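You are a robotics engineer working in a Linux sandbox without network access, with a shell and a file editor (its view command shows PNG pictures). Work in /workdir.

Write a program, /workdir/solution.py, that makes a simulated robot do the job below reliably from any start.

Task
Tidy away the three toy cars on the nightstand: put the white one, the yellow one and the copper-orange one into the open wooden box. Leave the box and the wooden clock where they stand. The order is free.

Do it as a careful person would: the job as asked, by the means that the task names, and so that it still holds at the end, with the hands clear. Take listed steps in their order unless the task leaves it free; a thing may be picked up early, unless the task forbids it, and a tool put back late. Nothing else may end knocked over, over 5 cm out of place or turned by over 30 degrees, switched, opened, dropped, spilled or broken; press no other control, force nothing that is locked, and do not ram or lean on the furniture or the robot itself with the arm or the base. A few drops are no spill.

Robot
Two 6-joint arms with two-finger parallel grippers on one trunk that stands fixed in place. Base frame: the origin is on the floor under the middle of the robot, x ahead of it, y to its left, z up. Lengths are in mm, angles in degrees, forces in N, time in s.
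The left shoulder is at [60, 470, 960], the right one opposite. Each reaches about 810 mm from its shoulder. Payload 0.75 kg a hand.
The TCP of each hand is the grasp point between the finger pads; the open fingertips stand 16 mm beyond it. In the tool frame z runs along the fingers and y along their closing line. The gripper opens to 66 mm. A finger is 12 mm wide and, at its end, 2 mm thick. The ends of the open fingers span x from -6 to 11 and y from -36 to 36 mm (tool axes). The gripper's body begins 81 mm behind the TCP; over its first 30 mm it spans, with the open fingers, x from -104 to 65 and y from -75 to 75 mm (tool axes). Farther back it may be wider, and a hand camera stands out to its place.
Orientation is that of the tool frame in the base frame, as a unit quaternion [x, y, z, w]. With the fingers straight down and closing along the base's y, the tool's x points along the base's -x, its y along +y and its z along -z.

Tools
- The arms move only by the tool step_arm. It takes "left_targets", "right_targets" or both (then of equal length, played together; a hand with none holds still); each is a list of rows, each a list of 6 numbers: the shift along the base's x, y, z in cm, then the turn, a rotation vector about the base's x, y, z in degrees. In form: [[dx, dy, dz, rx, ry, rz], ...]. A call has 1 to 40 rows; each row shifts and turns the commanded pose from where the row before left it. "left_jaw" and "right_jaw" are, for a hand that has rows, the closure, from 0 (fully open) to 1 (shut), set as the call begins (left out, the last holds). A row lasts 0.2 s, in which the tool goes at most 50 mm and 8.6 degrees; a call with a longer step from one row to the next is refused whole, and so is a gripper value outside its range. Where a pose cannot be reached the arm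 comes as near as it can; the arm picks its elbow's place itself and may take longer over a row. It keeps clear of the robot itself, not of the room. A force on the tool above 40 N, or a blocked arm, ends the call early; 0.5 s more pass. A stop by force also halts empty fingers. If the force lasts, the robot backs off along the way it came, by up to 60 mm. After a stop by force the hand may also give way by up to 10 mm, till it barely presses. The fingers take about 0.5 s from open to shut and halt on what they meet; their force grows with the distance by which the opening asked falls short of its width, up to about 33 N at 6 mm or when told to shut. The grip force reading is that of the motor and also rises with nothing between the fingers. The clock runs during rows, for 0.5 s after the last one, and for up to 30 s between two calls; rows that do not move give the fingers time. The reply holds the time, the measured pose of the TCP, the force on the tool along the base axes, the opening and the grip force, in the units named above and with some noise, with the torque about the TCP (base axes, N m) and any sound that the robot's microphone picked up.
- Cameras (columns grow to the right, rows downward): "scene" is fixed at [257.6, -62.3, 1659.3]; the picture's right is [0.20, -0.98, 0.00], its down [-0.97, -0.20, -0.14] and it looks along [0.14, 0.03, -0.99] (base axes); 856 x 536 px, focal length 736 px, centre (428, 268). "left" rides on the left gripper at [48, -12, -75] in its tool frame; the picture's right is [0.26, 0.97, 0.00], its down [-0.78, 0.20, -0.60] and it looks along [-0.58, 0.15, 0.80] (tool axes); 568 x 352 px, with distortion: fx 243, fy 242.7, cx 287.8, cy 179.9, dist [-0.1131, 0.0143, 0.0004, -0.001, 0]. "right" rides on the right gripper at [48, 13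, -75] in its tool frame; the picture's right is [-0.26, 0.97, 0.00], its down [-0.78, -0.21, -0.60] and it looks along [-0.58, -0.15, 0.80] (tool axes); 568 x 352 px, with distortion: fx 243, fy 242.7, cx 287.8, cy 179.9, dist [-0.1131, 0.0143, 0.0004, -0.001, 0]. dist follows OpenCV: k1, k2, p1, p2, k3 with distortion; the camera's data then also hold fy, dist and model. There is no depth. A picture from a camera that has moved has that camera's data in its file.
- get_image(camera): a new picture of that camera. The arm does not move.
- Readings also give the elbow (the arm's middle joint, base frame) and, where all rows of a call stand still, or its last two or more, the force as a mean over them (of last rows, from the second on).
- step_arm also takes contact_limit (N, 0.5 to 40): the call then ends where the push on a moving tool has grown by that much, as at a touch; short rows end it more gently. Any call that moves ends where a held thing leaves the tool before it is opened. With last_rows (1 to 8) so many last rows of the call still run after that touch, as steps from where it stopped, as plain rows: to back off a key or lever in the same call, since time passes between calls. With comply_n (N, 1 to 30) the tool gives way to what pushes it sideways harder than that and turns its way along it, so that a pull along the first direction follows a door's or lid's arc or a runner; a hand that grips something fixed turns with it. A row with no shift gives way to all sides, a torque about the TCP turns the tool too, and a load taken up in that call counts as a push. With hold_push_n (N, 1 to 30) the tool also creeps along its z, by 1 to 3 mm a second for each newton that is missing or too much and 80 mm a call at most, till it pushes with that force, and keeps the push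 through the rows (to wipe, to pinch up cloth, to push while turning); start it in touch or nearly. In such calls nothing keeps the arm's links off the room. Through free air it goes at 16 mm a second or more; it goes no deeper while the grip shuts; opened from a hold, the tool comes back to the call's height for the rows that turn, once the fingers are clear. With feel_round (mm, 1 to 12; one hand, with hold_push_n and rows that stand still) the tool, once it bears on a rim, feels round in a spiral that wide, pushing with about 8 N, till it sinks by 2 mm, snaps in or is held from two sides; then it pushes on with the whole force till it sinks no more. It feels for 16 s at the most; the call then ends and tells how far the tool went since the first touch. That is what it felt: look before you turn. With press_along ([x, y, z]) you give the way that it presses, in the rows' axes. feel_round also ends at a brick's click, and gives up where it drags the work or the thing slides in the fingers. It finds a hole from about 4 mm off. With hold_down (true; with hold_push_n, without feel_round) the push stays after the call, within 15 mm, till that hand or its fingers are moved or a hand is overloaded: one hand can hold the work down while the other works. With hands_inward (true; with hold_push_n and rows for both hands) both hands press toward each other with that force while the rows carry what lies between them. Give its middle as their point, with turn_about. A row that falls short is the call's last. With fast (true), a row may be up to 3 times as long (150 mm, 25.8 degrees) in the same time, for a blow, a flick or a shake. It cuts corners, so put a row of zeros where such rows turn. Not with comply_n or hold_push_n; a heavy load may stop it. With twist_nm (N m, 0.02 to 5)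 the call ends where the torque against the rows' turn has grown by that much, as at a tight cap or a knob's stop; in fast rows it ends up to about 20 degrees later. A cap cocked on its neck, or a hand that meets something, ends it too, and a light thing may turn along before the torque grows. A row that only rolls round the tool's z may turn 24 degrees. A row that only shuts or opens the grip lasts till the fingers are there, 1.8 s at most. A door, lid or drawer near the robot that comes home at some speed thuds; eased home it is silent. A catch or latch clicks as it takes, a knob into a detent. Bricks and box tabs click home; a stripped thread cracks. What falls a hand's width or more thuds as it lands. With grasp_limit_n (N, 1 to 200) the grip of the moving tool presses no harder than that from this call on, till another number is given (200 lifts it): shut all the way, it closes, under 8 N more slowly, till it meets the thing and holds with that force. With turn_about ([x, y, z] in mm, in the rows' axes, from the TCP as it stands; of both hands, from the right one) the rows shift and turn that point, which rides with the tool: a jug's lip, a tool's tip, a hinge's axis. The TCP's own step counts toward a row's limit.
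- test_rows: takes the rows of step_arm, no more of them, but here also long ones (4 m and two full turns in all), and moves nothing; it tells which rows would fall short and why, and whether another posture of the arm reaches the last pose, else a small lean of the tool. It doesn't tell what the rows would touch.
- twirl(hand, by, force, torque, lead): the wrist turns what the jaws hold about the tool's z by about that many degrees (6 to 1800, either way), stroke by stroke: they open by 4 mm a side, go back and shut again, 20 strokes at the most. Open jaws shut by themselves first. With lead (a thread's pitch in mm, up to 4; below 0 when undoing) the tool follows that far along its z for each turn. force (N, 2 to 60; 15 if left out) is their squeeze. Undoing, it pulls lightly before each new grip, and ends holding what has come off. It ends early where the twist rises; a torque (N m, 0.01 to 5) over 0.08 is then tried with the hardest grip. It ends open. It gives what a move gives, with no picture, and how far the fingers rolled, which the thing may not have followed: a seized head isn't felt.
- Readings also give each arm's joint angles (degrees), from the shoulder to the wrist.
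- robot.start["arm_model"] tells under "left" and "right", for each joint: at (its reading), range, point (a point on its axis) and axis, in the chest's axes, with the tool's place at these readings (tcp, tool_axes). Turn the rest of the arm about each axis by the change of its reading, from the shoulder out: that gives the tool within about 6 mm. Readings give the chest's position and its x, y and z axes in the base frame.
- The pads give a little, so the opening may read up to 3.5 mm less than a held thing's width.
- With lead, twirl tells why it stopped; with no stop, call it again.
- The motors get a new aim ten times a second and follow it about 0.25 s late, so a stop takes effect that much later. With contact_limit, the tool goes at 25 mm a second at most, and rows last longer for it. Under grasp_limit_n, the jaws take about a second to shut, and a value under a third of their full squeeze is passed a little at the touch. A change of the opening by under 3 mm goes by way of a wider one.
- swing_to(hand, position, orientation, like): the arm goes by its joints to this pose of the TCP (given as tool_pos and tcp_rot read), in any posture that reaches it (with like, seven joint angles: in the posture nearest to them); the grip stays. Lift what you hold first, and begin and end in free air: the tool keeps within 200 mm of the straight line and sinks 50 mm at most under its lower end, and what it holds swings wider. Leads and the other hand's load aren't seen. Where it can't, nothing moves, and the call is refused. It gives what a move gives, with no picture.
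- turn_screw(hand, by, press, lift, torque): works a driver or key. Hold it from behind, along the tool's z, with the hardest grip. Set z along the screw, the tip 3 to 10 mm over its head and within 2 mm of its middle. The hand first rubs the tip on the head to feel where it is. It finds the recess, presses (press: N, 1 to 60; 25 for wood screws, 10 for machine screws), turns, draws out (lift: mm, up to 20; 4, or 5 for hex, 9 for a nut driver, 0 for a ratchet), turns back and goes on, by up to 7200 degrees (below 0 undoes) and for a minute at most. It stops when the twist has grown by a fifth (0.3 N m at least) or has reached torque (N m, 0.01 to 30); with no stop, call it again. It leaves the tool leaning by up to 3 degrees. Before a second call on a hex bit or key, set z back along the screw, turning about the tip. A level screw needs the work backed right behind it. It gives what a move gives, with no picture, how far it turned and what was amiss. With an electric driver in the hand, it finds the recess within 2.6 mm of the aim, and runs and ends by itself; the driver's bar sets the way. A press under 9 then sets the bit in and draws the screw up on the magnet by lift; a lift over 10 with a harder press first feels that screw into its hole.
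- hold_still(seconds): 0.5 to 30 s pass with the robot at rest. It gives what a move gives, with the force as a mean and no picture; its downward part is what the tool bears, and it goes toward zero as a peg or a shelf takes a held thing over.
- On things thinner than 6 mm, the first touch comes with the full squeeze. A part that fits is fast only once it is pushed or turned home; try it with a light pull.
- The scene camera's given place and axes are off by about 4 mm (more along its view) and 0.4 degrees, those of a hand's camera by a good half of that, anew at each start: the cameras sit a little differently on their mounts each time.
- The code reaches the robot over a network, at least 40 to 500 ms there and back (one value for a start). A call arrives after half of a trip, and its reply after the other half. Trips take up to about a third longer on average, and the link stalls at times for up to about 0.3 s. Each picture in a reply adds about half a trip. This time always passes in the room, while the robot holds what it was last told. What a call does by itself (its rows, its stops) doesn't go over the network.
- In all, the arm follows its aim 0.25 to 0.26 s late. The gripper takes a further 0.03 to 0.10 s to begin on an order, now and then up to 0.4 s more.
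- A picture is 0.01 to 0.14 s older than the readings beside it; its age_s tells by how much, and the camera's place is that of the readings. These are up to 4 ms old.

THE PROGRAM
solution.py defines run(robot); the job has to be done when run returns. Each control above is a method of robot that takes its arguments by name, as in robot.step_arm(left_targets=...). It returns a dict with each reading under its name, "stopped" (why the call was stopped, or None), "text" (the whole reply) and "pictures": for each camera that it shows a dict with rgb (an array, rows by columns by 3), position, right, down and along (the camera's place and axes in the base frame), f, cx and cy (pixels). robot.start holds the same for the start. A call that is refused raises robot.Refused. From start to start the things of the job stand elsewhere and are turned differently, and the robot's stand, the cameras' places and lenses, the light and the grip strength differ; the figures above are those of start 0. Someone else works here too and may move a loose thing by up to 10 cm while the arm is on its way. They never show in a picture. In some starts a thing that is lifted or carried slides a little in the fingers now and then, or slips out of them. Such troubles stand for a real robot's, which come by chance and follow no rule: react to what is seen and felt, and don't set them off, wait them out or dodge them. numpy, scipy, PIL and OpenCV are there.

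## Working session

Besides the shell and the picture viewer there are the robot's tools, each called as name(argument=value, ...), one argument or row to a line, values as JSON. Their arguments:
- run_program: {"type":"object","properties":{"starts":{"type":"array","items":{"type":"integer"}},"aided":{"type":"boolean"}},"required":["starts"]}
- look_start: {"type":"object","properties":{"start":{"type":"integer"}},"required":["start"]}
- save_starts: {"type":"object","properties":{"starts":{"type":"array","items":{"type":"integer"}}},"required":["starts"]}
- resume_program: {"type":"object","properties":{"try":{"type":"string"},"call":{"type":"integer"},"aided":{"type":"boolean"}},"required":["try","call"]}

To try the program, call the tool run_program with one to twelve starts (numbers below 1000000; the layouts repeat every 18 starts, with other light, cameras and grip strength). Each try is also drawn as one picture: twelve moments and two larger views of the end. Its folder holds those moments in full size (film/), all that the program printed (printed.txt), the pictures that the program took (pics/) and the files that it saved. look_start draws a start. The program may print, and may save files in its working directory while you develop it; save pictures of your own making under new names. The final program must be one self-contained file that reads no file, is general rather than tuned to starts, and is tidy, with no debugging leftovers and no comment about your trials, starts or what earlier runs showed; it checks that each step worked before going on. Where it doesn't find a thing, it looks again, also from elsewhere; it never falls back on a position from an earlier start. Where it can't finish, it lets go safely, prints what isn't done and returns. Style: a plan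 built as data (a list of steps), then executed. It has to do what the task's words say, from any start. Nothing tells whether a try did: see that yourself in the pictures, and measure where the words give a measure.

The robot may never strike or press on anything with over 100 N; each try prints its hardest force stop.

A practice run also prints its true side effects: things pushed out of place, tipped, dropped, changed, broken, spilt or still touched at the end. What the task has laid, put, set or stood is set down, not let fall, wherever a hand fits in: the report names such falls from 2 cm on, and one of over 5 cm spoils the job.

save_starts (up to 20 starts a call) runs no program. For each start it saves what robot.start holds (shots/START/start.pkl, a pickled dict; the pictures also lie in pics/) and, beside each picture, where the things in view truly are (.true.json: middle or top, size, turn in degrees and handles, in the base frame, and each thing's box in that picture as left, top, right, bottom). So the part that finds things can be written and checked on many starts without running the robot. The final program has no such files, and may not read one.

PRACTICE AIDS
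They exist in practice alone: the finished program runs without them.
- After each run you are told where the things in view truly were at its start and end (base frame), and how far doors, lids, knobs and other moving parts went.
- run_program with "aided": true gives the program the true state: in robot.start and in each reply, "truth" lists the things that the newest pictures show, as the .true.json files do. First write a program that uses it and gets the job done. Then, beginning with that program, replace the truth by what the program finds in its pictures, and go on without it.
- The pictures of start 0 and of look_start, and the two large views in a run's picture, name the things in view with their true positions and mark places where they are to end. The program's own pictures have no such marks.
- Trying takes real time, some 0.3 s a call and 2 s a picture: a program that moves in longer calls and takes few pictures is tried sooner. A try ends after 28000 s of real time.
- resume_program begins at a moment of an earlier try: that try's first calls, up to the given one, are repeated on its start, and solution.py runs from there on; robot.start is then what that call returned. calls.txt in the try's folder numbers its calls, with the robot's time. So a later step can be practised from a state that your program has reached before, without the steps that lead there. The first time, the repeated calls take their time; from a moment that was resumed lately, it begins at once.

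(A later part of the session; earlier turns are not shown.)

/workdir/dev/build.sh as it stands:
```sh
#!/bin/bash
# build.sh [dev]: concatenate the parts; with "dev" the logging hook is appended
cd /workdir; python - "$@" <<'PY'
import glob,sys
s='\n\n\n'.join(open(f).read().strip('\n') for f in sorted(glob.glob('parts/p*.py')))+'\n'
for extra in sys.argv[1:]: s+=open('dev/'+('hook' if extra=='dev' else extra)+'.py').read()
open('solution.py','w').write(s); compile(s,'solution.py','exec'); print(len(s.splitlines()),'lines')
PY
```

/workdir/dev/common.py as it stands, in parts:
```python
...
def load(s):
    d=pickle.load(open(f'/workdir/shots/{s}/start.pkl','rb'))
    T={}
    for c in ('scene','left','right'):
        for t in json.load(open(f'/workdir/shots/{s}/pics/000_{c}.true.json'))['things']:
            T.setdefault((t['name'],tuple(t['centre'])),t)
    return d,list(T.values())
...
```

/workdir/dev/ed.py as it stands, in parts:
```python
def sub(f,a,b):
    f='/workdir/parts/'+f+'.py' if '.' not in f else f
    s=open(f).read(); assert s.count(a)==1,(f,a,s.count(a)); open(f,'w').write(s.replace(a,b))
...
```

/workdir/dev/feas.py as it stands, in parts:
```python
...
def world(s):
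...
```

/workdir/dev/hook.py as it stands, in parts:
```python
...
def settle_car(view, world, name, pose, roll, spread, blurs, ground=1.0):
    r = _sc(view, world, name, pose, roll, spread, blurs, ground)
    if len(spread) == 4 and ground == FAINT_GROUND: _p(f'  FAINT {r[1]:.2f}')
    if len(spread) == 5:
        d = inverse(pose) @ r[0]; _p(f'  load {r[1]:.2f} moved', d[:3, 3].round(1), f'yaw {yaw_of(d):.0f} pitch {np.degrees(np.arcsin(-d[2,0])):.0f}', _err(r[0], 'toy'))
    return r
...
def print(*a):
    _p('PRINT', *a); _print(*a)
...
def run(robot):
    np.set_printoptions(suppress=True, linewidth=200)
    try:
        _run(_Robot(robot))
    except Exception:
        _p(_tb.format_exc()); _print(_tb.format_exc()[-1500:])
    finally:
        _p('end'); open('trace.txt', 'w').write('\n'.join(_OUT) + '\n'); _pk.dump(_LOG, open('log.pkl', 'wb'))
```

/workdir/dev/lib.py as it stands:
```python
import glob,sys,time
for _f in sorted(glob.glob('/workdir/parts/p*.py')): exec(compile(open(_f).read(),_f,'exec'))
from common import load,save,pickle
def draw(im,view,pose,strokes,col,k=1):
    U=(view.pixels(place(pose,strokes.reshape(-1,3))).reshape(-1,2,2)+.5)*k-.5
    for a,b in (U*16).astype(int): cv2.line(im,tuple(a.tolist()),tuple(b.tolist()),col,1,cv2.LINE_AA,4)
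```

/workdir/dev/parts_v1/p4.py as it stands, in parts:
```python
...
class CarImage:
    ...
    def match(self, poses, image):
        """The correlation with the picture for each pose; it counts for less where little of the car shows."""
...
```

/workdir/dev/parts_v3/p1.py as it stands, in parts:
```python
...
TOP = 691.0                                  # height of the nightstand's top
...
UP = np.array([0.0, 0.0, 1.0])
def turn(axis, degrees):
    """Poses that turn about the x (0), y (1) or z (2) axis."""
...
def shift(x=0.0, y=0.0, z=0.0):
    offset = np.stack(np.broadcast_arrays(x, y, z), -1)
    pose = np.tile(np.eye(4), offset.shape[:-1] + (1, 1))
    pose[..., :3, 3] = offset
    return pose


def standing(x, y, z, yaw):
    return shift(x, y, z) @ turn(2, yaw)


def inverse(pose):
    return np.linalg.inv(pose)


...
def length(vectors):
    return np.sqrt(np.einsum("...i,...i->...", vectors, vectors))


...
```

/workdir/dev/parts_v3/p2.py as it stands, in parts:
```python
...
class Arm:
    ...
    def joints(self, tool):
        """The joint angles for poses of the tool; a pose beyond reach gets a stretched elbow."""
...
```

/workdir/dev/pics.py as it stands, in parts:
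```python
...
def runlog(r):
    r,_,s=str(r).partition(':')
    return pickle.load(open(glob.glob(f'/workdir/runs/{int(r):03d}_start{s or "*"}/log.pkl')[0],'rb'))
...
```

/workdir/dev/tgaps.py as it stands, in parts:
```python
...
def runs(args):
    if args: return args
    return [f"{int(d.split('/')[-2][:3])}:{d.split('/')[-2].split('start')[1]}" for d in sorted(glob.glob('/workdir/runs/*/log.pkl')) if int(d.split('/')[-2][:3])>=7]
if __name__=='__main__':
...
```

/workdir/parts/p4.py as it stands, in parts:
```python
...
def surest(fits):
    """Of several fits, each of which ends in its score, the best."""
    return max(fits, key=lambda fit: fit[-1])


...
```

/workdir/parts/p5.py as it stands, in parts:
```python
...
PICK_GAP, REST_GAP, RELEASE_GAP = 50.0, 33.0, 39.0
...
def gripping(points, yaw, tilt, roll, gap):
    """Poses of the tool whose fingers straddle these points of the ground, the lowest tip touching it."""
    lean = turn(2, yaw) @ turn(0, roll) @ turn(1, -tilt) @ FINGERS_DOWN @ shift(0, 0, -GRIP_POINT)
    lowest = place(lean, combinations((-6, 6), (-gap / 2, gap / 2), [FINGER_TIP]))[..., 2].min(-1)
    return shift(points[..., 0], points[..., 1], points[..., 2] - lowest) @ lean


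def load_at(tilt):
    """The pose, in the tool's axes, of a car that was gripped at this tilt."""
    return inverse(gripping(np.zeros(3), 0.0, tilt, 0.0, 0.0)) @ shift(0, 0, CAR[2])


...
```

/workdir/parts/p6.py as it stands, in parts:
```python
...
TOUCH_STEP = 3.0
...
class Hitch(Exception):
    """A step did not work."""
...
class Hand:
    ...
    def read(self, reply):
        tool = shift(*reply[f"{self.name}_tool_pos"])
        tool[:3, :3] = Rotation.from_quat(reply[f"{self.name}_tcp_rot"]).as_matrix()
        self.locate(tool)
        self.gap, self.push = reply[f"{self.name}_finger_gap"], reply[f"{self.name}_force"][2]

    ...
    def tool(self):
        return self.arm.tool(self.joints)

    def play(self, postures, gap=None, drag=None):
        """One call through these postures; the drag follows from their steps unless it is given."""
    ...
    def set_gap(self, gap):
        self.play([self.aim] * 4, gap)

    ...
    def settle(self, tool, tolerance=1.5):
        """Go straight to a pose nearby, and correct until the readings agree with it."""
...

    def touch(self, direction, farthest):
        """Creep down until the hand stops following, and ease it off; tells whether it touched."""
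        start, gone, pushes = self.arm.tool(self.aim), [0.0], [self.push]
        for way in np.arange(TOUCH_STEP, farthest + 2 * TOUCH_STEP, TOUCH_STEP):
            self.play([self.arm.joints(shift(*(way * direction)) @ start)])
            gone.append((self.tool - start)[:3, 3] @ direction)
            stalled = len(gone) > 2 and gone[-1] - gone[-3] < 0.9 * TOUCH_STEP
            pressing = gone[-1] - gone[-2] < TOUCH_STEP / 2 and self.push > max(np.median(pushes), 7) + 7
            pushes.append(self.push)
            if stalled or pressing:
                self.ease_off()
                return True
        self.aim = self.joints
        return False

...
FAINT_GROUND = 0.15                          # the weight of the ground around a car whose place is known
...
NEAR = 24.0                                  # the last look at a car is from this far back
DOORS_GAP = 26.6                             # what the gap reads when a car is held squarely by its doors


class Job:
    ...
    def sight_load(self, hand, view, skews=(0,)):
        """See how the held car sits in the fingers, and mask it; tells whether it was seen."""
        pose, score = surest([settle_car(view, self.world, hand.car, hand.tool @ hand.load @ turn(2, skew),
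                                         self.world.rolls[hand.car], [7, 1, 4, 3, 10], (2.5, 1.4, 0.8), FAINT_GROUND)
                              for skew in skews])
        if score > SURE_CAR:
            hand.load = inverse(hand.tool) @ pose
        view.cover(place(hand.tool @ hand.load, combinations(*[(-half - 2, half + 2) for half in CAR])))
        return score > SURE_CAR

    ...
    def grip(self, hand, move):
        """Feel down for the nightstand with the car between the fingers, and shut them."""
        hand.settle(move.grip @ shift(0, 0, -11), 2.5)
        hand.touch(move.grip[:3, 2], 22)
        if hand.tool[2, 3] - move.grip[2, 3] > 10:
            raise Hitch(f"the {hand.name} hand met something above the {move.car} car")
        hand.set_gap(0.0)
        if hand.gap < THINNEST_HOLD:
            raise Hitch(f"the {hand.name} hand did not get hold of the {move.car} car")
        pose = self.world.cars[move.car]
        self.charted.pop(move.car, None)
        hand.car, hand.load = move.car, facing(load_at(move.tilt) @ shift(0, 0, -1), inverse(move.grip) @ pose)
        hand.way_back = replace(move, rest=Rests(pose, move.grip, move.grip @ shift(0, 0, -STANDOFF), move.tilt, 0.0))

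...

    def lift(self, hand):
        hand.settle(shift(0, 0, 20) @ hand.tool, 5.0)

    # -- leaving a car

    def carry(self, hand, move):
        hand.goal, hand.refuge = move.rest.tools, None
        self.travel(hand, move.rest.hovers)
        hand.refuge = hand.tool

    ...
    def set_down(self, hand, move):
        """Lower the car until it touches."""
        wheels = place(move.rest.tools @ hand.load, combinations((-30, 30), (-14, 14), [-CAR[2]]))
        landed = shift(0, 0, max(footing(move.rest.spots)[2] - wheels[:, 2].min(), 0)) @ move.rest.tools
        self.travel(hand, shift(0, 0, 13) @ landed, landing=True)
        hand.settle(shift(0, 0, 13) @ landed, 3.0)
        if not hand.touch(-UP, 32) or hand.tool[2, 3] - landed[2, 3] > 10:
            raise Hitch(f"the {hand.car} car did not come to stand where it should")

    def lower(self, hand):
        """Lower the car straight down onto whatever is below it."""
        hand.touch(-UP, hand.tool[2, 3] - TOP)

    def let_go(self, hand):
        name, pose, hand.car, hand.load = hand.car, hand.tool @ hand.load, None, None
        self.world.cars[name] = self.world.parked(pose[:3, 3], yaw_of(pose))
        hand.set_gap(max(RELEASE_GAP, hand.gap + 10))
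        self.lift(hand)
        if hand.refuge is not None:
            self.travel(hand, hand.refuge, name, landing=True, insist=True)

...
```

```bash
cd /workdir/dev; cat pics.py; cat > tcalls.py <<'EOF'
from pics import *
R=sys.argv[1]; a,b=int(sys.argv[2]),int(sys.argv[3]); h=sys.argv[4]
log=runlog(R); np.set_printoptions(suppress=True,linewidth=200,precision=1)
last=None
for i in range(a,b+1):
    n,kw,r=log[i]
    T=[t for t in (r.get('truth') or []) if 'toy' in t['name']]
    if h+'_tool_pos' not in r:
        print(i,n,kw.get('step'),[(t['centre'],t['yaw'],t['tilt']) for t in T if last is not None and np.hypot(*(last[:2]-t['centre'][:2]))<60]); continue
    p=np.array(r[h+'_tool_pos']); Rm=Rotation.from_quat(r[h+'_tcp_rot']).as_matrix()
    c=min(T,key=lambda t:np.linalg.norm(p-t['centre']),default=None)
    rows=np.array(kw.get(h+'_targets',[[0]*6]))
    print(i,kw.get('step'),len(rows),'cmd',(rows.sum(0)[:3]*10),'pos',p,'d(tool)',None if last is None else Rm.T@(p-last),'gap',r[h+'_finger_gap'],'Fz',r[h+'_force'][2], c and ('car',Rm.T@(np.array(c['centre'])-p),c['yaw'],c['tilt']))
    last=p
EOF
export OMP_NUM_THREADS=1 OPENBLAS_NUM_THREADS=1; python tcalls.py 13:44 136 149 left; python tcalls.py 13:50 59 79 left;  python tcalls.py 13:41 133 141 right; python tcalls.py 13:41 102 105 right
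```

```text
# pics.py RUN [indices]: sheet of the pictures taken
from lib import *
def runlog(r):
    r,_,s=str(r).partition(':')
    return pickle.load(open(glob.glob(f'/workdir/runs/{int(r):03d}_start{s or "*"}/log.pkl')[0],'rb'))
if __name__=='__main__':
    log=runlog(sys.argv[1]); want=[int(a) for a in sys.argv[2:]]; ims=[]; last=None
    for i,(n,kw,r) in enumerate(log):
        if n!='get_image': continue
        K=[(t['centre'][:2],t['yaw']) for t in r.get('truth',[]) if 'clock' in t['name']]
        if not want:
            print(i,kw['camera'],kw.get('step'),K if K!=last else '',end='; '); last=K or last
        if i in want:
            im=r['pictures'][kw['camera']]['rgb']
            if kw['camera']=='scene':
                v=View(r['pictures']['scene']); u=v.pixels(kw['world']['stand'][:3,3]).astype(int); x=int(np.clip(u[0]-284,0,856-568)); y=int(np.clip(u[1]-176,0,536-352)); im=im[y:y+352,x:x+568]
            im=im.copy(); cv2.putText(im,f"{i} {kw['camera']} {kw.get('step')}",(5,15),0,.5,(0,255,0)); ims.append(im)
    if ims:
        while len(ims)%3: ims.append(ims[0]*0)
        save('z.png',np.vstack([np.hstack(ims[i:i+3]) for i in range(0,len(ims),3)]))
136 get_image choose_grip []
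137 close_in 4 cmd [ 30.1  -1.1 -32.3] pos [542.3  50.8 727.6] d(tool) None gap 50.2 Fz 8.0 ('car', array([ 0.8,  2.9, 31.1]), -166.0, 0)
138 get_image close_in [([561.0, 46.0, 703.0], -166.0, 0)]
139 grip 5 cmd [  7.4   1.7 -12.1] pos [551.3  52.  717.6] d(tool) [ 1.8 -1.8 13.3] gap 50.2 Fz 8.1 ('car', array([-0.7,  5. , 17.8]), -166.0, 0)
140 grip 1 cmd [ 1.7 -0.2 -2.4] pos [552.7  51.1 715.3] d(tool) [-0.2  0.7  2.7] gap 50.2 Fz 7.9 ('car', array([-0.5,  4.2, 15.1]), -166.0, 0)
141 grip 1 cmd [ 1.7 -0.2 -2.4] pos [555.1  50.9 711.7] d(tool) [-0.1 -0.1  4.3] gap 50.2 Fz 8.2 ('car', array([-0.4,  4.2, 10.8]), -166.0, 0)
142 grip 1 cmd [ 1.7 -0.2 -2.4] pos [556.7  49.8 709.3] d(tool) [-0.1  0.9  2.9] gap 50.2 Fz 9.6 ('car', array([-0.3,  3.3,  7.8]), -166.0, 0)
143 grip 1 cmd [ 1.7 -0.2 -2.4] pos [558.8  49.3 707.1] d(tool) [0.4 0.3 3. ] gap 50.2 Fz 7.5 ('car', array([-0.7,  3. ,  4.8]), -166.0, 0)
144 grip 1 cmd [ 1.7 -0.2 -2.4] pos [560.4  49.6 705.2] d(tool) [ 0.2 -0.4  2.5] gap 50.2 Fz 9.7 ('car', array([-1. ,  3.4,  2.4]), -166.0, 0)
145 grip 1 cmd [ 1.7 -0.2 -2.4] pos [562.7  47.5 705.1] d(tool) [1.7 2.1 1.5] gap 49.9 Fz 11.1 ('car', array([-2.7,  1.3,  0.8]), -166.0, 0)
146 grip 1 cmd [ 1.7 -0.2 -2.4] pos [564.2  46.3 705.3] d(tool) [1.3 1.2 0.8] gap 49.9 Fz 11.7 ('car', array([-4. ,  0.1,  0. ]), -167.0, 0)
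147 grip 1 cmd [ 3.5 -9.8 23.3] pos [566.   45.5 707.6] d(tool) [ 2.7  1.  -0.8] gap 50.0 Fz -3.4 ('car', array([-6.8,  0. ,  0.9]), -168.0, 0)
148 grip 4 cmd [0. 0. 0.] pos [565.9  44.8 708. ] d(tool) [ 0.1  0.7 -0.3] gap 29.6 Fz 0.4 ('car', array([-10.5,   6.2,  -0.6]), -177.0, 1)
149 get_image check_grip [([557.0, 38.0, 703.0], -177.0, 1)]
59 get_image choose_grip []
60 close_in 4 cmd [  0.3  -9.1 -28. ] pos [484.6   7.3 734.6] d(tool) None gap 50.0 Fz 5.5 ('car', array([-5.8,  1.1, 33.1]), 90.0, 0)
61 get_image close_in [([486.0, -4.0, 703.0], 90.0, 0)]
62 grip 6 cmd [ -1.6  -8.8 -12.1] pos [484.3  -0.4 722.1] d(tool) [ 0.5  1.2 14.6] gap 50.0 Fz 5.5 ('car', array([-6.2, -0.9, 18.5]), 90.0, 0)
63 grip 1 cmd [ 0.3 -1.4 -2.6] pos [484.   -0.9 719.4] d(tool) [-0.9  0.4  2.6] gap 50.0 Fz 7.3 ('car', array([-5.3, -1.3, 15.9]), 90.0, 0)
64 grip 1 cmd [ 0.3 -1.5 -2.6] pos [484.6  -3.3 717.2] d(tool) [ 1.  -0.4  3.1] gap 50.0 Fz 7.5 ('car', array([-6.3, -0.9, 12.8]), 90.0, 0)
65 grip 1 cmd [ 0.3 -1.5 -2.6] pos [484.2  -4.1 713.3] d(tool) [-1.2  0.6  3.8] gap 50.0 Fz 7.0 ('car', array([-5.1, -1.5,  9. ]), 90.0, 0)
66 grip 1 cmd [ 0.3 -1.5 -2.6] pos [485.5  -5.7 711.8] d(tool) [ 0.7 -1.1  2.2] gap 50.0 Fz 7.6 ('car', array([-5.8, -0.4,  6.8]), 90.0, 0)
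67 grip 1 cmd [ 0.3 -1.5 -2.6] pos [485.4  -7.  709.1] d(tool) [-0.2  0.3  3. ] gap 50.0 Fz 6.8 ('car', array([-5.6, -0.6,  3.9]), 90.0, 0)
68 grip 1 cmd [ 0.3 -1.5 -2.6] pos [486.5  -8.3 707.5] d(tool) [ 0.4 -1.   2.1] gap 50.0 Fz 10.0 ('car', array([-6. ,  0.3,  1.8]), 90.0, 0)
69 grip 1 cmd [ 0.3 -1.5 -2.6] pos [488.3 -10.4 707.4] d(tool) [ 1.9 -1.6  1.2] gap 50.3 Fz 11.8 ('car', array([-7.8,  2. ,  0.5]), 90.0, 0)
70 grip 1 cmd [ 0.3 -1.5 -2.6] pos [490.  -11.4 707.7] d(tool) [ 1.1 -1.6  0.3] gap 50.5 Fz 15.6 ('car', array([-8.9,  3.6,  0.1]), 90.0, 0)
71 grip 1 cmd [ 8.6 -1.7 24.5] pos [490.  -11.4 707.8] d(tool) [ 0.  -0.  -0.1] gap 50.0 Fz -2.0 ('car', array([-9. ,  3.6,  0.2]), 90.0, 0)
72 grip 1 cmd [ 0.3 -0.2  1.5] pos [489.8 -11.4 708. ] d(tool) [ 0.1  0.2 -0.2] gap 50.0 Fz -5.0 ('car', array([-9.1,  3.4,  0.4]), 90.0, 0)
73 grip 1 cmd [ 0.3 -0.2  1.5] pos [489.7 -11.1 707.6] d(tool) [-0.5  0.1  0.2] gap 50.1 Fz -9.6 ('car', array([-8.6,  3.3,  0.2]), 90.0, 0)
74 grip 1 cmd [ 0.3 -0.2  1.5] pos [489.8 -11.1 707.8] d(tool) [ 0.1 -0.1 -0.2] gap 50.1 Fz -7.9 ('car', array([-8.7,  3.4,  0.4]), 90.0, 0)
75 grip 1 cmd [ 0.3 -0.2  1.5] pos [489.8 -10.8 707.7] d(tool) [-0.3 -0.  -0.1] gap 50.1 Fz -6.4 ('car', array([-8.4,  3.4,  0.4]), 90.0, 0)
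76 grip 1 cmd [ 0.3 -0.2  1.5] pos [490.  -10.7 708. ] d(tool) [ 0.1 -0.2 -0.3] gap 50.1 Fz -8.3 ('car', array([-8.5,  3.7,  0.8]), 90.0, 0)
77 grip 1 cmd [ 0.2 -0.2  1.5] pos [489.9 -10.5 708.2] d(tool) [-0.1  0.1 -0.3] gap 50.1 Fz -9.5 ('car', array([-8.4,  3.6,  1. ]), 90.0, 0)
78 grip 4 cmd [0. 0. 0.] pos [489.3 -10.7 708.2] d(tool) [0.1 0.6 0.1] gap 29.4 Fz -5.0 ('car', array([-10.1,  -1.1,   0.2]), 97.0, 0)
79 get_image check_grip [([490.0, -2.0, 703.0], 97.0, 0)]
133 grip 1 cmd [0.2 0.3 1.5] pos [326.6  37.7 707.3] d(tool) None gap 50.4 Fz -8.9 ('car', array([-3.1,  7. ,  4. ]), -143.0, 0)
134 grip 4 cmd [0. 0. 0.] pos [326.9  37.5 707.4] d(tool) [ 0.1  0.4 -0.1] gap 26.9 Fz -2.0 ('car', array([-3.2,  5.3,  4. ]), -140.0, 0)
135 lift 4 cmd [ 0.1 -1.6 19.7] pos [326.7  37.1 724.8] d(tool) [  2.9   0.7 -17.1] gap 17.0 Fz -9.6 ('car', array([-5.4,  5.2, 21.3]), -138.0, 1)
136 carry 12 cmd [ 65.4 -15.3  52.9] pos [394.8  21.4 778. ] d(tool) [ 86.7 -10.9  -8.5] gap 17.0 Fz -8.7 ('car', array([ 0.8,  9.5, 24.2]), 161.0, 23)
137 carry 12 cmd [-32.2  -6.1  -9.6] pos [360.1  17.6 770. ] d(tool) [-4.  34.3 -9.4] gap 17.0 Fz -8.7 ('car', array([ 6.5, -1.3, 22.9]), 107.0, 32)
138 carry 11 cmd [-33.6 -18.5   3.5] pos [326.3  -1.6 777. ] d(tool) [ 30.1  12.7 -22.1] gap 17.0 Fz -7.8 ('car', array([-2.1, -8. , 20.7]), 42.0, 36)
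139 carry 11 cmd [ -4.4 -43.4  14.7] pos [324.1 -40.9 794.5] d(tool) [ -5.8 -25.7 -34.1] gap 17.0 Fz -8.9 ('car', array([-9.9, -2.3, 18.3]), -18.0, 33)
140 carry 11 cmd [ 92.1 -98.2   3.7] pos [365.  -91.4 798.4] d(tool) [-61.4  -3.4 -21.4] gap 0.1 Fz -0.2 ('car', array([-50.8, -61.1,  56. ]), 93.0, 0)
141 carry 1 cmd [0 0 0] pos [365.2 -90.2 799.4] d(tool) [ 0.8  1.3 -0.2] gap 0.1 Fz 0.4 ('car', array([-51.1, -63. ,  56.1]), 93.0, 0)
102 grip 4 cmd [0. 0. 0.] pos [299.9  46.1 709.1] d(tool) None gap 26.6 Fz -0.8 ('car', array([ 5.4, -5.5,  5.4]), -136.0, 0)
103 lift 4 cmd [ 1.6 -1.3 20.3] pos [301.1  46.4 725. ] d(tool) [ -3.9  -1.2 -15.4] gap 26.6 Fz -10.2 ('car', array([ 5. , -4.9,  5.3]), -136.0, 0)
104 carry 10 cmd [ 26.9 -28.4  76.5] pos [346.2  31.7 790.9] d(tool) [-47.3 -49.4 -43.7] gap 0.1 Fz 3.7 ('car', array([49.5, 21.3, 71.3]), -143.0, 0)
105 carry 1 cmd [0 0 0] pos [346.2  32.  790.6] d(tool) [-0.1  0.3  0.3] gap 0.1 Fz 3.8 ('car', array([49.6, 21.1, 70.9]), -143.0, 0)
```

```bash
cd /workdir/dev; cat > toff.py <<'EOF'
from pics import *
import re
np.set_printoptions(suppress=True,linewidth=200,precision=1)
rows=[]
for d in sorted(glob.glob('/workdir/runs/*/log.pkl')):
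    k=int(d.split('/')[-2][:3])
    if k<int(sys.argv[1]): continue
    log=pickle.load(open(d,'rb')); L=open(d.replace('log.pkl','trace.txt')).read().split('\n')
    g=None
    for l in L:
        m=re.match(r'\[\s*(\d+)',l)
        if not m: continue
        i=int(m[1])
        if ' sighted (' in l: it=np.array(l.split('in tool [')[1].strip(']').split(),float); si=i
        if '] grip gripz' in l: g=dict(it=it,si=si,gz=float(l.split('gripz ')[1].split()[0]),tilt=float(l.split('tilt ')[1].split('->')[0]))
        if g and 'touch' in l and 'tz' not in g: g['tz']=float(l.split(' z ')[1].split()[0])
        if g and 'shut' in l: g['shut']=i; g['gap']=float(l.split('-> ')[1].split()[0])
        if g and 'slipped' in l: g=None
        if g and '  load ' in l and float(l.split('load ')[1].split()[0])>.45:
            mv=np.array(l.split('moved [')[1].split(']')[0].split(),float); kw=log[i][1]; h=kw['camera']; H=kw['hands'][h]
            s=np.sign(H['load'][0,0])*np.sign(load_at(g['tilt'])[0,0])
            j=g['si']-1
            while h+'_tool_pos' not in log[j][2]: j-=1
            p0=np.array(log[j][2][h+'_tool_pos']); p1=np.array(log[g['shut']][2][h+'_tool_pos']); Rm=Rotation.from_quat(log[j][2][h+'_tcp_rot']).as_matrix()
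            car=g['it']-Rm.T@(p1-p0)      # the car in the tool at shutting, by readings
            pred=(inverse(load_at(g['tilt']))@np.r_[car,1])[:3]
            pre=(inverse(load_at(g['tilt'])@shift(0,0,0))@np.r_[g['it']-[0,0,24],1])[:3]
            rows.append((g['tilt'],pre[0],pred[0],s*mv[0],pred[2],mv[2]-1,g['tz']-g['gz'],g['gap'],np.hypot(*(p1[:2]-[60,470*(1 if h=='left' else -1)])),k,int(d.split('start')[1].split('/')[0]),i)); g=None
rows=np.array(sorted(rows)); print('tilt  pre_x pred_x seen_x pred_z seen_z touch-grip gap reach'); print(rows)
print('std seen',rows[:,3].std(),'seen-pred',(rows[:,3]-rows[:,2]).std(),'pred',rows[:,2].std())
EOF
export OMP_NUM_THREADS=1 OPENBLAS_NUM_THREADS=1; python toff.py 12; python -c "
from pics import *
print(load_at(30).round(2)); print(gripping(np.zeros(3),0.,30.,0.,0.).round(2))"
```

```text
tilt  pre_x pred_x seen_x pred_z seen_z touch-grip gap reach
[[-40.    0.1   6.1   5.6   3.7   6.2  -4.9  26.8 553.3  13.   50.  195. ]
 [-35.   -1.8   0.2  -0.2  -5.   -4.6   2.5  26.5 432.4  13.   47.  160. ]
 [-35.   -1.1   8.5  11.   -2.6  -0.5   0.7  29.6 660.9  13.   44.  149. ]
 [-30.    0.7   7.1 -15.6   3.1  -1.1  -4.5  29.4 644.5  13.   50.   79. ]
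 [-30.    0.9   0.3  -0.5   0.6   1.6  -1.   26.4 354.1  12.   12.  166. ]
 [-30.    1.8   1.7   1.4   2.7  -2.6  -3.3  26.3 574.4  13.   44.  220. ]
 [-25.    0.1   0.7   1.7   1.7   3.9  -1.5  26.7 223.5  12.   27.   31. ]
 [-25.    0.4   0.8   0.4  -0.6  -0.6   0.5  26.5 475.3  12.   12.   42. ]
 [-20.   -1.3   1.    0.5  -0.7   1.6  -0.3  26.4 421.1  13.   44.   56. ]
 [-20.   -0.7   4.3   5.3   0.2   0.5  -2.2  26.7 602.7  13.   47.   75. ]
 [-20.   -0.4  -3.6  -4.1  -7.2  -6.3   6.4  26.4 505.4  13.   47.  117. ]
 [-20.   -0.1   2.2   3.2   1.6   3.9  -1.9  26.2 603.9  12.    6.   79. ]
 [-20.    0.4  -0.2   0.2  -7.5  -6.5   4.4  27.1 429.1  13.   39.   30. ]
 [-20.    0.6  -1.9  -1.8  -2.6  -2.3   2.4  26.8 589.2  13.   39.   84. ]
 [-20.    1.1  -0.4  -3.   -2.   -9.    1.7  26.8 588.2  13.   40.  122. ]
 [-20.    1.6  -4.1  -4.8  -5.1  -3.7   4.3  26.6 591.   13.   37.  131. ]
 [-15.   -1.8   0.2   0.3  -3.6  -3.3   3.3  26.8 422.   13.   53.   30. ]
 [-15.   -0.4  -0.4  -2.1  -5.1  -5.9   4.2  26.7 313.4  13.   40.   28. ]
 [-10.   -2.4  -0.2   0.7   0.   -3.6  -0.1  26.6 526.6  13.   53.  154. ]
 [-10.   -2.3   2.1   3.6  -1.8  -1.8   1.4  26.4 501.9  13.   37.  173. ]
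 [-10.   -1.8  -0.1   1.8  -9.4  -9.1   5.   26.7 544.7  12.    6.  161. ]
 [-10.   -1.5  -1.7  -2.2  -2.4  -3.8   3.1  26.4 575.8  13.   40.  220. ]
 [-10.   -1.2   3.4   3.2  -0.   -0.5  -0.1  26.7 588.   13.   41.  212. ]
 [-10.   -0.9   0.7   0.7  -2.   -1.8   1.5  26.7 382.2  13.   41.   55. ]
 [-10.   -0.6  -0.6  -1.2   1.2   2.   -1.1  26.6 354.8  12.   27.   75. ]
 [-10.   -0.4   0.5   0.7  -3.1  -2.1   2.5  26.6 580.7  13.   46.   75. ]
 [-10.    0.5   0.9   1.6  -1.   -0.8   0.7  26.3 342.3  13.   37.   41. ]
 [-10.    0.9   2.    1.9  -1.9  -2.2   1.6  26.7 278.6  13.   38.   40. ]
 [-10.    1.    0.6   0.6  -2.9  -1.6   2.8  26.5 533.6  13.   47.   32. ]
 [-10.    2.   -0.3  -1.7  -4.9  -8.8   5.4  26.5 565.2  13.   53.  110. ]
 [ -5.    0.1  -1.2   0.4   2.9   1.7  -2.8  26.8 334.   13.   50.  236. ]
 [ -5.    1.5  -0.9  -0.5  -1.5  -0.9   2.2  26.2 542.2  13.   37.   88. ]
 [  0.   -2.3   1.4   1.7   0.6   1.1  -1.4  26.5 319.2  13.   50.   36. ]
 [  0.   -2.   -0.2  -1.1   1.    3.9  -1.7  26.8 541.   13.   50.  145. ]
 [  0.   -1.2   0.5   1.3  -3.5  -2.    2.7  26.5 568.2  12.   12.  249. ]
 [  0.    0.1  -0.7  -0.9  -1.7   0.    1.2  26.7 546.1  13.   46.  116. ]
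 [  0.    0.6  -3.1  -2.5  -2.8  -1.3   4.2  26.6 565.1  12.   12.  125. ]
 [  0.    0.8  -0.7  -2.7  -2.5   0.7   2.3  26.6 509.9  12.   12.   84. ]
 [  5.   -0.   -1.   -0.5  -4.   -5.1   1.4  26.4 456.8  13.   46.  158. ]
 [  5.    0.1   1.    0.3  -4.7  -4.4   4.9  26.4 575.   13.   39.  128. ]
 [ 10.   -3.1  -0.7  -2.7  -7.3 -10.4   6.9  26.5 582.7  12.    6.   27. ]
 [ 10.   -1.6   0.3  -1.   -2.4  -0.1   2.2  26.9 561.4  13.   46.   29. ]
 [ 10.   -0.8  -2.3  -3.5  -6.   -4.4   4.4  26.5 598.3  13.   44.  107. ]
 [ 10.    1.    0.2  -2.6  -4.3  -4.3   4.5  26.6 593.2  12.    6.  120. ]
 [ 10.    1.2   3.1  -0.2  -5.7   4.9   5.   26.6 513.9  13.   40.   67. ]
 [ 10.    1.2   0.6  -3.   -5.6  -5.2   6.5  26.9 582.5  13.   40.  163. ]
 [ 10.    1.3  -2.9  -3.1  -4.2  -2.3   2.   26.6 602.1  12.   12.  208. ]
 [ 20.   -1.7   0.2  -1.9  -4.2  -6.9   3.7  26.5 608.   13.   53.   73. ]
 [ 20.    0.4  -0.9  -0.1  -4.4  -5.3   3.9  26.6 614.3  13.   38.  129. ]
 [ 25.    0.4  -1.   -0.4  -4.3  -8.2   3.7  26.7 600.2  13.   41.  256. ]
 [ 35.   -0.7  -0.1  -1.2  -3.9  -5.8   4.   26.7 598.9  13.   41.  303. ]
 [ 35.   -0.5  -5.2  -7.2  -5.6  -6.9   1.3  26.5 663.1  12.   27.  127. ]
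 [ 35.   -0.4   4.3   1.8  -4.6  -5.5   4.5  26.4 339.5  12.   12.  287. ]
 [ 35.    1.9  -0.4  -1.   -3.9  -3.8   4.5  26.7 637.6  13.   50.  104. ]
 [ 40.    6.   -1.9  -7.4  -8.6  -5.1   6.4  26.7 656.9  13.   44.  172. ]]
std seen 3.581497909077607 seen-pred 3.302581104630767 pred 2.466350046733675
[[-0.87  0.   -0.5  -0.04]
 [ 0.    1.    0.    0.  ]
 [ 0.5   0.   -0.87  7.94]
 [ 0.    0.    0.    1.  ]]
[[-0.87  0.    0.5  -4.  ]
 [ 0.    1.    0.    0.  ]
 [-0.5   0.   -0.87 16.86]
 [ 0.    0.    0.    1.  ]]
```

```bash
cd /workdir && cp -r parts dev/parts_v5 && cd dev && cat ed.py && python - <<'EOF'
from ed import *
sub('p6','''        hand.settle(move.grip @ shift(0, 0, -11), 2.5)
        hand.touch(move.grip[:3, 2], 22)
        if hand.tool[2, 3] - move.grip[2, 3] > 10:
''','''        above = shift(0, 0, 13) @ move.grip
        for _ in range(2):
            hand.settle(above, 2.0)
            hand.touch(24)
            astray = (hand.tool - move.grip)[:2, 3]
            if length(astray) < 4.5:
                break
            above = shift(*-astray / 2) @ above
        if hand.tool[2, 3] - move.grip[2, 3] > 11:
''')
sub('p6','''    def touch(self, direction, farthest):
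        """Creep down until the hand stops following, and ease it off; tells whether it touched."""
        start, gone, pushes = self.arm.tool(self.aim), [0.0], [self.push]
        for way in np.arange(TOUCH_STEP, farthest + 2 * TOUCH_STEP, TOUCH_STEP):
            self.play([self.arm.joints(shift(*(way * direction)) @ start)])
            gone.append((self.tool - start)[:3, 3] @ direction)
''','''    def rise(self):
        self.settle(shift(0, 0, 20) @ self.tool, 5.0)

    def touch(self, farthest):
        """Creep straight down until the hand stops following, and ease it off; tells whether it touched."""
        start, gone, pushes = self.arm.tool(self.aim), [0.0], [self.push]
        for way in np.arange(TOUCH_STEP, farthest + 2 * TOUCH_STEP, TOUCH_STEP):
            self.play([self.arm.joints(shift(0, 0, -way) @ start)])
            gone.append((start - self.tool)[2, 3])
''')
sub('p6','hand.touch(-UP, 32)','hand.touch(32)')
sub('p6','hand.touch(-UP, hand.tool[2, 3] - TOP)','hand.touch(hand.tool[2, 3] - TOP)')
sub('p6','''    def lift(self, hand):
        hand.settle(shift(0, 0, 20) @ hand.tool, 5.0)
''','''    def lift(self, hand):
        """Raise the car a little. If it slides in the fingers, it goes straight back down."""
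        name, gap = hand.car, hand.gap
        hand.rise()
        if abs(hand.gap - gap) > 4:
            self.lower(hand)
            self.let_go(hand)
            raise Hitch(f"the {name} car slid in the fingers")
''')
sub('p6','''        hand.set_gap(max(RELEASE_GAP, hand.gap + 10))
        self.lift(hand)
''','''        hand.set_gap(max(RELEASE_GAP, hand.gap + 10))
        hand.rise()
''')
sub('p6','''        pose, score = surest([settle_car(view, self.world, hand.car, hand.tool @ hand.load @ turn(2, skew),
                                         self.world.rolls[hand.car], [7, 1, 4, 3, 10], (2.5, 1.4, 0.8), FAINT_GROUND)
                              for skew in skews])
''','''        sags = (0, 14) if hand.gap < CABIN_GAP else (0,)
        guesses = [hand.tool @ hand.load @ standing(0, 0, -sag, skew) for sag, skew in product(sags, skews)]
        pose, score = surest([settle_car(view, self.world, hand.car, guess, self.world.rolls[hand.car],
                                         [7, 1, 4, 3, 10], (2.5, 1.4, 0.8), FAINT_GROUND) for guess in guesses])
''')
sub('p6','''DOORS_GAP = 26.6                             # what the gap reads when a car is held squarely by its doors
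''','''DOORS_GAP = 26.6                             # what the gap reads when a car is held squarely by its doors
CABIN_GAP = 19.0                             # below this gap, a car may hang by its cabin
''')
EOF
cd /workdir; dev/build.sh dev; cd dev; export OMP_NUM_THREADS=1 OPENBLAS_NUM_THREADS=1; sed -n 1,200p tplan.py
```

```text
def sub(f,a,b):
    f='/workdir/parts/'+f+'.py' if '.' not in f else f
    s=open(f).read(); assert s.count(a)==1,(f,a,s.count(a)); open(f,'w').write(s.replace(a,b))
def between(f,a,z,b):
    f='/workdir/parts/'+f+'.py' if '.' not in f else f
    s=open(f).read(); assert s.count(a)==1,(f,a,s.count(a)); i=s.index(a); j=s.index(z,i+1); open(f,'w').write(s[:i]+b+s[j:])
1756 lines
# tplan.py [-r] [-m SEED] layouts: dry run of the planner on the true world; -m moves one thing by up to 10 cm first
from lib import *
import os
CLK={0:(603,-372),6:(668,-305),9:(699,173)}
def true_world(s):
    d,T=load(s); g=lambda n:[t for t in T+load((s+18)%36)[1] if n in t['name']]
    L=g('pend')[0]; B=g('box')[0]; K=g('clock'); K=K[0]['centre'] if K else CLK[s%18]
    St=standing(*L['centre'][:2],TOP,L['yaw']+90)@shift(-10,-49)
    w=World(standing(*L['centre'][:2],0,0),St,standing(*B['centre'][:2],TOP,B['yaw']),standing(*K[:2],TOP+100,L['yaw']+90))
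    C=g('toy'); C=[c for i,c in enumerate(C) if all(np.hypot(*np.subtract(c['centre'],o['centre'])[:2])>8 for o in C[:i])]; assert len(C)==3,(s,C)
    w.cars={n:standing(*c['centre'][:2],TOP+10,c['yaw']) for n,c in zip(PAINTS,C)}; w.rolls={n:0 for n in PAINTS}
    return d,w
def clr(sp,q,gap,load=None):
    m,r=sp.arm.balls(q,gap)
    if load is not None: m=np.concatenate([m,place(sp.arm.tool(q)@load,CAR_BALLS[:,:3])],-2); r=np.r_[r,[14]*4]
    D=[(f(local(P,m))-r).min() for P,f,_ in sp.obstacles]
    return f"L{D[0]:.0f} B{D[1]:.0f} K{D[3]:.0f} C{min(D[6:-7]+[999]):.0f} o{min([D[2]]+D[4:6]+D[-7:]):.0f} J{joint_room(q).min():.0f}"
def disturb(w,rng,what):
    for _ in range(999):
        n=what or rng.choice(list(PAINTS)); a=rng.uniform(0,6.28); r=rng.uniform(50,100); P=shift(r*np.cos(a),r*np.sin(a))@(w.box if n=='box' else w.cars[n])@turn(2,rng.uniform(-30,30))
        pts=place(P,strokes_along(rectangle(BOX if n=='box' else CAR,0),8)[:,0])
        ok=block_distance(local(w.stand,pts),STAND).max()<-5 and block_distance(local(w.clock,pts),CLOCK[:2]).min()>15
        if n!='box': ok&=block_distance(local(w.box,pts),BOX).min()>15
        ok&=all(block_distance(local(c,pts),CAR[:2]).min()>15 and (n!='box' or block_distance(local(P,c[:3,3]),BOX)>0) for m,c in w.cars.items() if m!=n)
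        if ok:
            if n=='box': w.box=P
            else: w.cars[n]=P
            return f'moved {n} to {P[:2,3].round()}'
def one(a):
    s,seed=a; d,w=true_world(s); job=Job(type('R',(),{'start':d})); job.world=w
    out=[f'=== {s} seed {seed} box {w.box[:2,3]} {yaw_of(w.box):.0f} '+(disturb(w,np.random.default_rng(seed*100+s),'box' if BOXMOVE else None) or '' if seed else '')]
    Hand.follow=lambda h,p,pace=0:(setattr(h,'aim',p[-1]),setattr(h,'joints',p[-1]))
    for h in job.hands.values(): job.park(h)
    for it in range(8):
        if len(w.boxed_cars())==3: break
        t0=time.time(); m=choose_move(job)
        if m is None: out.append('  STUCK '+str({n:w.cars[n][:2,3].round().tolist() for n in w.cars if n not in w.boxed_cars()})); break
        h=job.hands[m.hand]; a=h.arm; sp=job.space(h,m.car); load=load_at(m.tilt); rest=m.rest; inb=w.in_box(rest.spots[:3,3])
        o=f"  {m.car[0]}{w.cars[m.car][:2,3].round().astype(int)} {m.hand[0]} {'BOX' if inb else 'rel'} {m.cost:.2f} s{wrap(np.degrees(np.arctan2(m.grip[1,1],m.grip[0,1]))-90-yaw_of(w.cars[m.car]),180):.0f} r{np.degrees(np.arcsin(m.grip[2,1])):.0f} {m.tilt:.0f}->{rest.tilts:.0f} at {(local(w.box,rest.spots[:3,3]) if inb else rest.spots[:3,3])[:2].round().astype(int)}"
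        o+=' |grip '+clr(sp,a.joints(m.grip@shift(0,0,-np.arange(0,61,10.))),PICK_GAP)
        o+=' |rest '+clr(sp,a.joints(shift(0,0,np.array([0,12.]))@rest.tools),REST_GAP,load)
        if ROUTES:
          for tag,q0,q1,gap,ld,spp,lg in(('reach',h.aim,a.joints(m.grip@shift(0,0,-STANDOFF)),PICK_GAP,None,job.space(h),False),('carry',a.joints(shift(0,0,20)@m.grip),a.joints(rest.hovers),28,load,sp,False),('down',a.joints(rest.hovers),a.joints(shift(0,0,13)@rest.tools),28,load,sp,True)):
            p,ok=spp.route(q0,q1,gap,ld,lg); pk=spp.risk(p,gap,ld,lg).max()
            if pk>.4: o+=f" |{tag} {'' if ok else 'BAD '}"+clr(spp,p,gap,ld)+f' {pk:.2f}'
        out.append(o); w.cars[m.car]=rest.spots
    return '\n'.join(out)
ROUTES='-r' in sys.argv; BOXMOVE='-b' in sys.argv
if __name__=='__main__':
    from multiprocessing import Pool
    A=[a for a in sys.argv[1:] if a not in('-r','-b')]; seeds=[0]
    if '-m' in A: i=A.index('-m'); seeds=[int(x) for x in A[i+1].split(',')]; del A[i:i+2]
    for o in Pool(int(os.environ.get("NP",2))).imap(one,[(int(a),sd) for sd in seeds for a in A or range(18)]): print(o,flush=True)
```

run_program(
  starts=[44,50,41,45],
  aided=true,
)

```text
start 44: the program ran to its end; ended at 545 s after 229 calls; force stops 0; side effects: none; picture: runs/014_start44/film.png
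truly, at the start (base frame, mm): toy car middle [319.0, 64.0, 703.0], turned 165.0 degrees; wooden box middle [432.0, -162.0, 724.0], turned 116.0 degrees; toy car middle [561.0, 46.0, 703.0], turned -166.0 degrees; toy car middle [478.0, -415.0, 703.0], turned -37.0 degrees; cage pendant middle [470.0, -130.0, 1248.0], turned -90.0 degrees; front wheel middle [299.0, 70.0, 697.0], turned to 0.0 degrees (shut 0.0, open 360.0); rear wheel middle [339.0, 58.0, 697.0], turned to 0.0 degrees (shut 0.0, open 360.0)
truly, at the end (base frame, mm): toy car middle [400.0, -179.0, 711.0], turned -66.0 degrees; wooden box middle [432.0, -162.0, 724.0], turned 116.0 degrees; toy car middle [442.0, -140.0, 711.0], turned 109.0 degrees; toy car middle [486.0, -127.0, 711.0], turned 102.0 degrees; wooden clock middle [616.0, -323.0, 791.0], turned -90.0 degrees; rear wheel middle [449.0, -160.0, 705.0], turned to -29.0 degrees (shut 0.0, open 360.0)
truly, parts that move: front wheel turns from 0 (shut) to 360 (open) degrees: 0 at the start, 0 to 47.1 on the way, 7.6 at the end; rear wheel turns from 0 (shut) to 360 (open) degrees: 0 at the start, -29 to 1 on the way, -29 at the end; rear wheel turns from 0 (shut) to 360 (open) degrees: 0 at the start, 0 to 0 on the way, 0 at the end; front wheel turns from 0 (shut) to 360 (open) degrees: 0 at the start, 0 to 0 on the way, 0 at the end; front wheel turns from 0 (shut) to 360 (open) degrees: 0 at the start, 0 to 0 on the way, 0 at the end; rear wheel turns from 0 (shut) to 360 (open) degrees: 0 at the start, 0 to 0 on the way, 0 at the end; top nightstand drawer slides from 0 (shut) to 250 (open) mm: -0 at the start, -0 to -0 on the way, -0 at the end; front wheel turns from 0 (shut) to 360 (open) degrees: -0 at the start, -0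 to -0 on the way, -0 at the end
All three cars are in the box.

start 50: the program ran to its end; ended at 383 s after 181 calls; force stops 0; side effects: none; picture: runs/014_start50/film.png
truly, at the start (base frame, mm): toy car middle [486.0, -4.0, 703.0], turned 90.0 degrees; wooden box middle [333.0, -225.0, 724.0], turned -171.0 degrees; toy car middle [514.0, -141.0, 703.0], turned -36.0 degrees; toy car middle [482.0, -426.0, 703.0], turned 10.0 degrees; cage pendant middle [470.0, -130.0, 1248.0], turned -90.0 degrees; rear wheel middle [461.0, -430.0, 697.0], turned to 0.0 degrees (shut 0.0, open 360.0); front wheel middle [503.0, -422.0, 697.0], turned to 0.0 degrees (shut 0.0, open 360.0); wooden clock middle [616.0, -405.0, 791.0], turned -90.0 degrees; rear wheel middle [497.0, -129.0, 697.0], turned to -0.0 degrees (shut 0.0, open 360.0)
truly, at the end (base frame, mm): toy car middle [342.0, -268.0, 711.0], turned 32.0 degrees; wooden box middle [333.0, -225.0, 724.0], turned -171.0 degrees; toy car middle [316.0, -212.0, 711.0], turned 178.0 degrees; toy car middle [322.0, -165.0, 711.0], turned 11.0 degrees; rear wheel middle [325.0, -279.0, 705.0], turned to -1.9 degrees (shut 0.0, open 360.0); front wheel middle [360.0, -257.0, 705.0], turned to 5.6 degrees (shut 0.0, open 360.0); front wheel middle [295.0, -212.0, 705.0], turned to 16.7 degrees (shut 0.0, open 360.0); rear wheel middle [337.0, -213.0, 705.0], turned to -9.7 degrees (shut 0.0, open 360.0); wooden clock middle [616.0, -405.0, 791.0], turned -90.0 degrees; rear wheel middle [302.0, -169.0, 705.0], turned to -6.8 degrees (shut 0.0, open 360.0); front wheel middle [343.0, -161.0, 705.0], turned to 1.9 degrees (shut 0.0, open 360.0); cage pendant middle [470.0, -130.0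, 1248.0], turned -90.0 degrees
truly, parts that move: rear wheel turns from 0 (shut) to 360 (open) degrees: 0 at the start, 0 to 0 on the way, 0 at the end; front wheel turns from 0 (shut) to 360 (open) degrees: 0 at the start, 0 to 1.9 on the way, 1.9 at the end; rear wheel turns from 0 (shut) to 360 (open) degrees: -0 at the start, -0 to 1.5 on the way, 1.5 at the end; rear wheel turns from 0 (shut) to 360 (open) degrees: 0 at the start, -6.8 to 0 on the way, -6.8 at the end; front wheel turns from 0 (shut) to 360 (open) degrees: 0 at the start, 0 to 0 on the way, 0 at the end; top nightstand drawer slides from 0 (shut) to 250 (open) mm: -0 at the start, -0 to -0 on the way, -0 at the end; rear wheel turns from 0 (shut) to 360 (open) degrees: 0 at the start, 0 to 0 on the way, 0 at the end; front wheel turns from 0 (shut) to 360 (open) degrees: 0 at the start, 0 to 0 on the way, 0 at the end
All three cars are in the box.

start 41: the program ran to its end; ended at 997 s after 345 calls; force stops 0; side effects: none; picture: runs/014_start41/film.png
truly, at the start (base frame, mm): toy car middle [300.0, 39.0, 703.0], turned -136.0 degrees; wooden box middle [414.0, -141.0, 724.0], turned 95.0 degrees; toy car middle [466.0, 46.0, 703.0], turned -56.0 degrees; toy car middle [437.0, -394.0, 703.0], turned 36.0 degrees; wooden clock middle [616.0, -327.0, 791.0], turned -90.0 degrees; front wheel middle [454.0, -382.0, 697.0], turned to 0.0 degrees (shut 0.0, open 360.0); rear wheel middle [420.0, -406.0, 697.0], turned to 0.0 degrees (shut 0.0, open 360.0); cage pendant middle [470.0, -130.0, 1248.0], turned -90.0 degrees; rear wheel middle [315.0, 54.0, 697.0], turned to 0.0 degrees (shut 0.0, open 360.0); front wheel middle [285.0, 24.0, 697.0], turned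 to 0.0 degrees (shut 0.0, open 360.0); rear wheel middle [454.0, 63.0, 697.0], turned to -0.0 degrees (shut 0.0, open 360.0); front wheel middle [478.0, 29.0, 697.0], turned to -0.0 degrees (shut 0.0, open 360.0); top nightstand drawer middle [417.0, -179.0, 523.0], slid to -0.0 (shut 0.0, open 250.0)
truly, at the end (base frame, mm): toy car middle [415.0, -131.0, 711.0], turned -105.0 degrees; wooden box middle [414.0, -141.0, 724.0], turned 95.0 degrees; toy car middle [470.0, -147.0, 707.0], turned -161.0 degrees; toy car middle [367.0, -138.0, 711.0], turned 94.0 degrees; wooden clock middle [616.0, -327.0, 791.0], turned -90.0 degrees; rear wheel middle [369.0, -159.0, 705.0], turned to 803.4 degrees (shut 0.0, open 360.0); front wheel middle [410.0, -151.0, 705.0], turned to -15.7 degrees (shut 0.0, open 360.0); front wheel middle [450.0, -154.0, 712.0], turned to 419.1 degrees (shut 0.0, open 360.0); front wheel middle [366.0, -117.0, 705.0], turned to 799.8 degrees (shut 0.0, open 360.0); cage pendant middle [470.0, -130.0, 1248.0], turned -90.0 degrees
truly, parts that move: front wheel turns from 0 (shut) to 360 (open) degrees: 0 at the start, 0 to 0 on the way, 0 at the end; rear wheel turns from 0 (shut) to 360 (open) degrees: 0 at the start, 0 to 0 on the way, 0 at the end; rear wheel turns from 0 (shut) to 360 (open) degrees: 0 at the start, 0 to 0 on the way, 0 at the end; front wheel turns from 0 (shut) to 360 (open) degrees: 0 at the start, 0 to 0 on the way, 0 at the end; rear wheel turns from 0 (shut) to 360 (open) degrees: -0 at the start, -0 to -0 on the way, -0 at the end; front wheel turns from 0 (shut) to 360 (open) degrees: -0 at the start, -0 to -0 on the way, -0 at the end; top nightstand drawer slides from 0 (shut) to 250 (open) mm: -0 at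 the start, -0 to -0 on the way, -0 at the end; front wheel turns from 0 (shut) to 360 (open) degrees: 0 at the start, 0 to 799.8 on the way, 799.8 at the end
Trouble: the yellow car is not where it should be
Trouble: the copper car slipped out of the fingers
Trouble: the copper car slipped out of the fingers
Trouble: the copper car is not where it should be
All three cars are in the box.

start 45: the program ran to its end; ended at 607 s after 232 calls; force stops 0; side effects: none; picture: runs/014_start45/film.png
truly, at the start (base frame, mm): toy car middle [254.0, 357.0, 703.0], turned -141.0 degrees; wooden box middle [439.0, 202.0, 724.0], turned 101.0 degrees; toy car middle [412.0, 409.0, 703.0], turned -148.0 degrees; toy car middle [588.0, 70.0, 703.0], turned -152.0 degrees; cage pendant middle [459.0, 276.0, 1248.0], turned -45.0 degrees; rear wheel middle [270.0, 370.0, 697.0], turned to 0.0 degrees (shut 0.0, open 360.0); front wheel middle [238.0, 344.0, 697.0], turned to 0.0 degrees (shut 0.0, open 360.0); front wheel middle [569.0, 60.0, 697.0], turned to 0.0 degrees (shut 0.0, open 360.0); front wheel middle [394.0, 398.0, 697.0], turned to -0.0 degrees (shut 0.0, open 360.0); rear wheel middle [429.0, 420.0, 697.0], turned to -0.0 degrees (shut 0.0, open 360.0); rear wheel middle [606.0, 80.0, 697.0], turned to 0.0 degrees (shut 0.0, open 360.0)
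truly, at the end (base frame, mm): toy car middle [409.0, 183.0, 711.0], turned -2.0 degrees; wooden box middle [436.0, 207.0, 724.0], turned 102.0 degrees; toy car middle [380.0, 221.0, 711.0], turned -162.0 degrees; toy car middle [474.0, 236.0, 711.0], turned -142.0 degrees; cage pendant middle [459.0, 276.0, 1248.0], turned -45.0 degrees; star cushion middle [527.0, -683.0, 755.0]; rear wheel middle [400.0, 227.0, 705.0], turned to -9.7 degrees (shut 0.0, open 360.0); front wheel middle [360.0, 214.0, 705.0], turned to 31.5 degrees (shut 0.0, open 360.0)
truly, parts that move: rear wheel turns from 0 (shut) to 360 (open) degrees: 0 at the start, 0 to 0 on the way, 0 at the end; front wheel turns from 0 (shut) to 360 (open) degrees: 0 at the start, 0 to 0 on the way, 0 at the end; front wheel turns from 0 (shut) to 360 (open) degrees: 0 at the start, 0 to 1.5 on the way, 1.5 at the end; front wheel turns from 0 (shut) to 360 (open) degrees: -0 at the start, -0 to -0 on the way, -0 at the end; rear wheel turns from 0 (shut) to 360 (open) degrees: -0 at the start, -0 to -0 on the way, -0 at the end; rear wheel turns from 0 (shut) to 360 (open) degrees: 0 at the start, 0 to 0 on the way, 0 at the end; top nightstand drawer slides from 0 (shut) to 250 (open) mm: -0 at the start, -0 to -0 on the way, -0 at the end; rear wheel turns from 0 (shut) to 360 (open) degrees: 829.5 at the start, 829.5 to 829.5 on the way, 829.5 at the end
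Trouble: the white car is not where it should be
Trouble: the left hand met something above the yellow car
All three cars are in the box.
```

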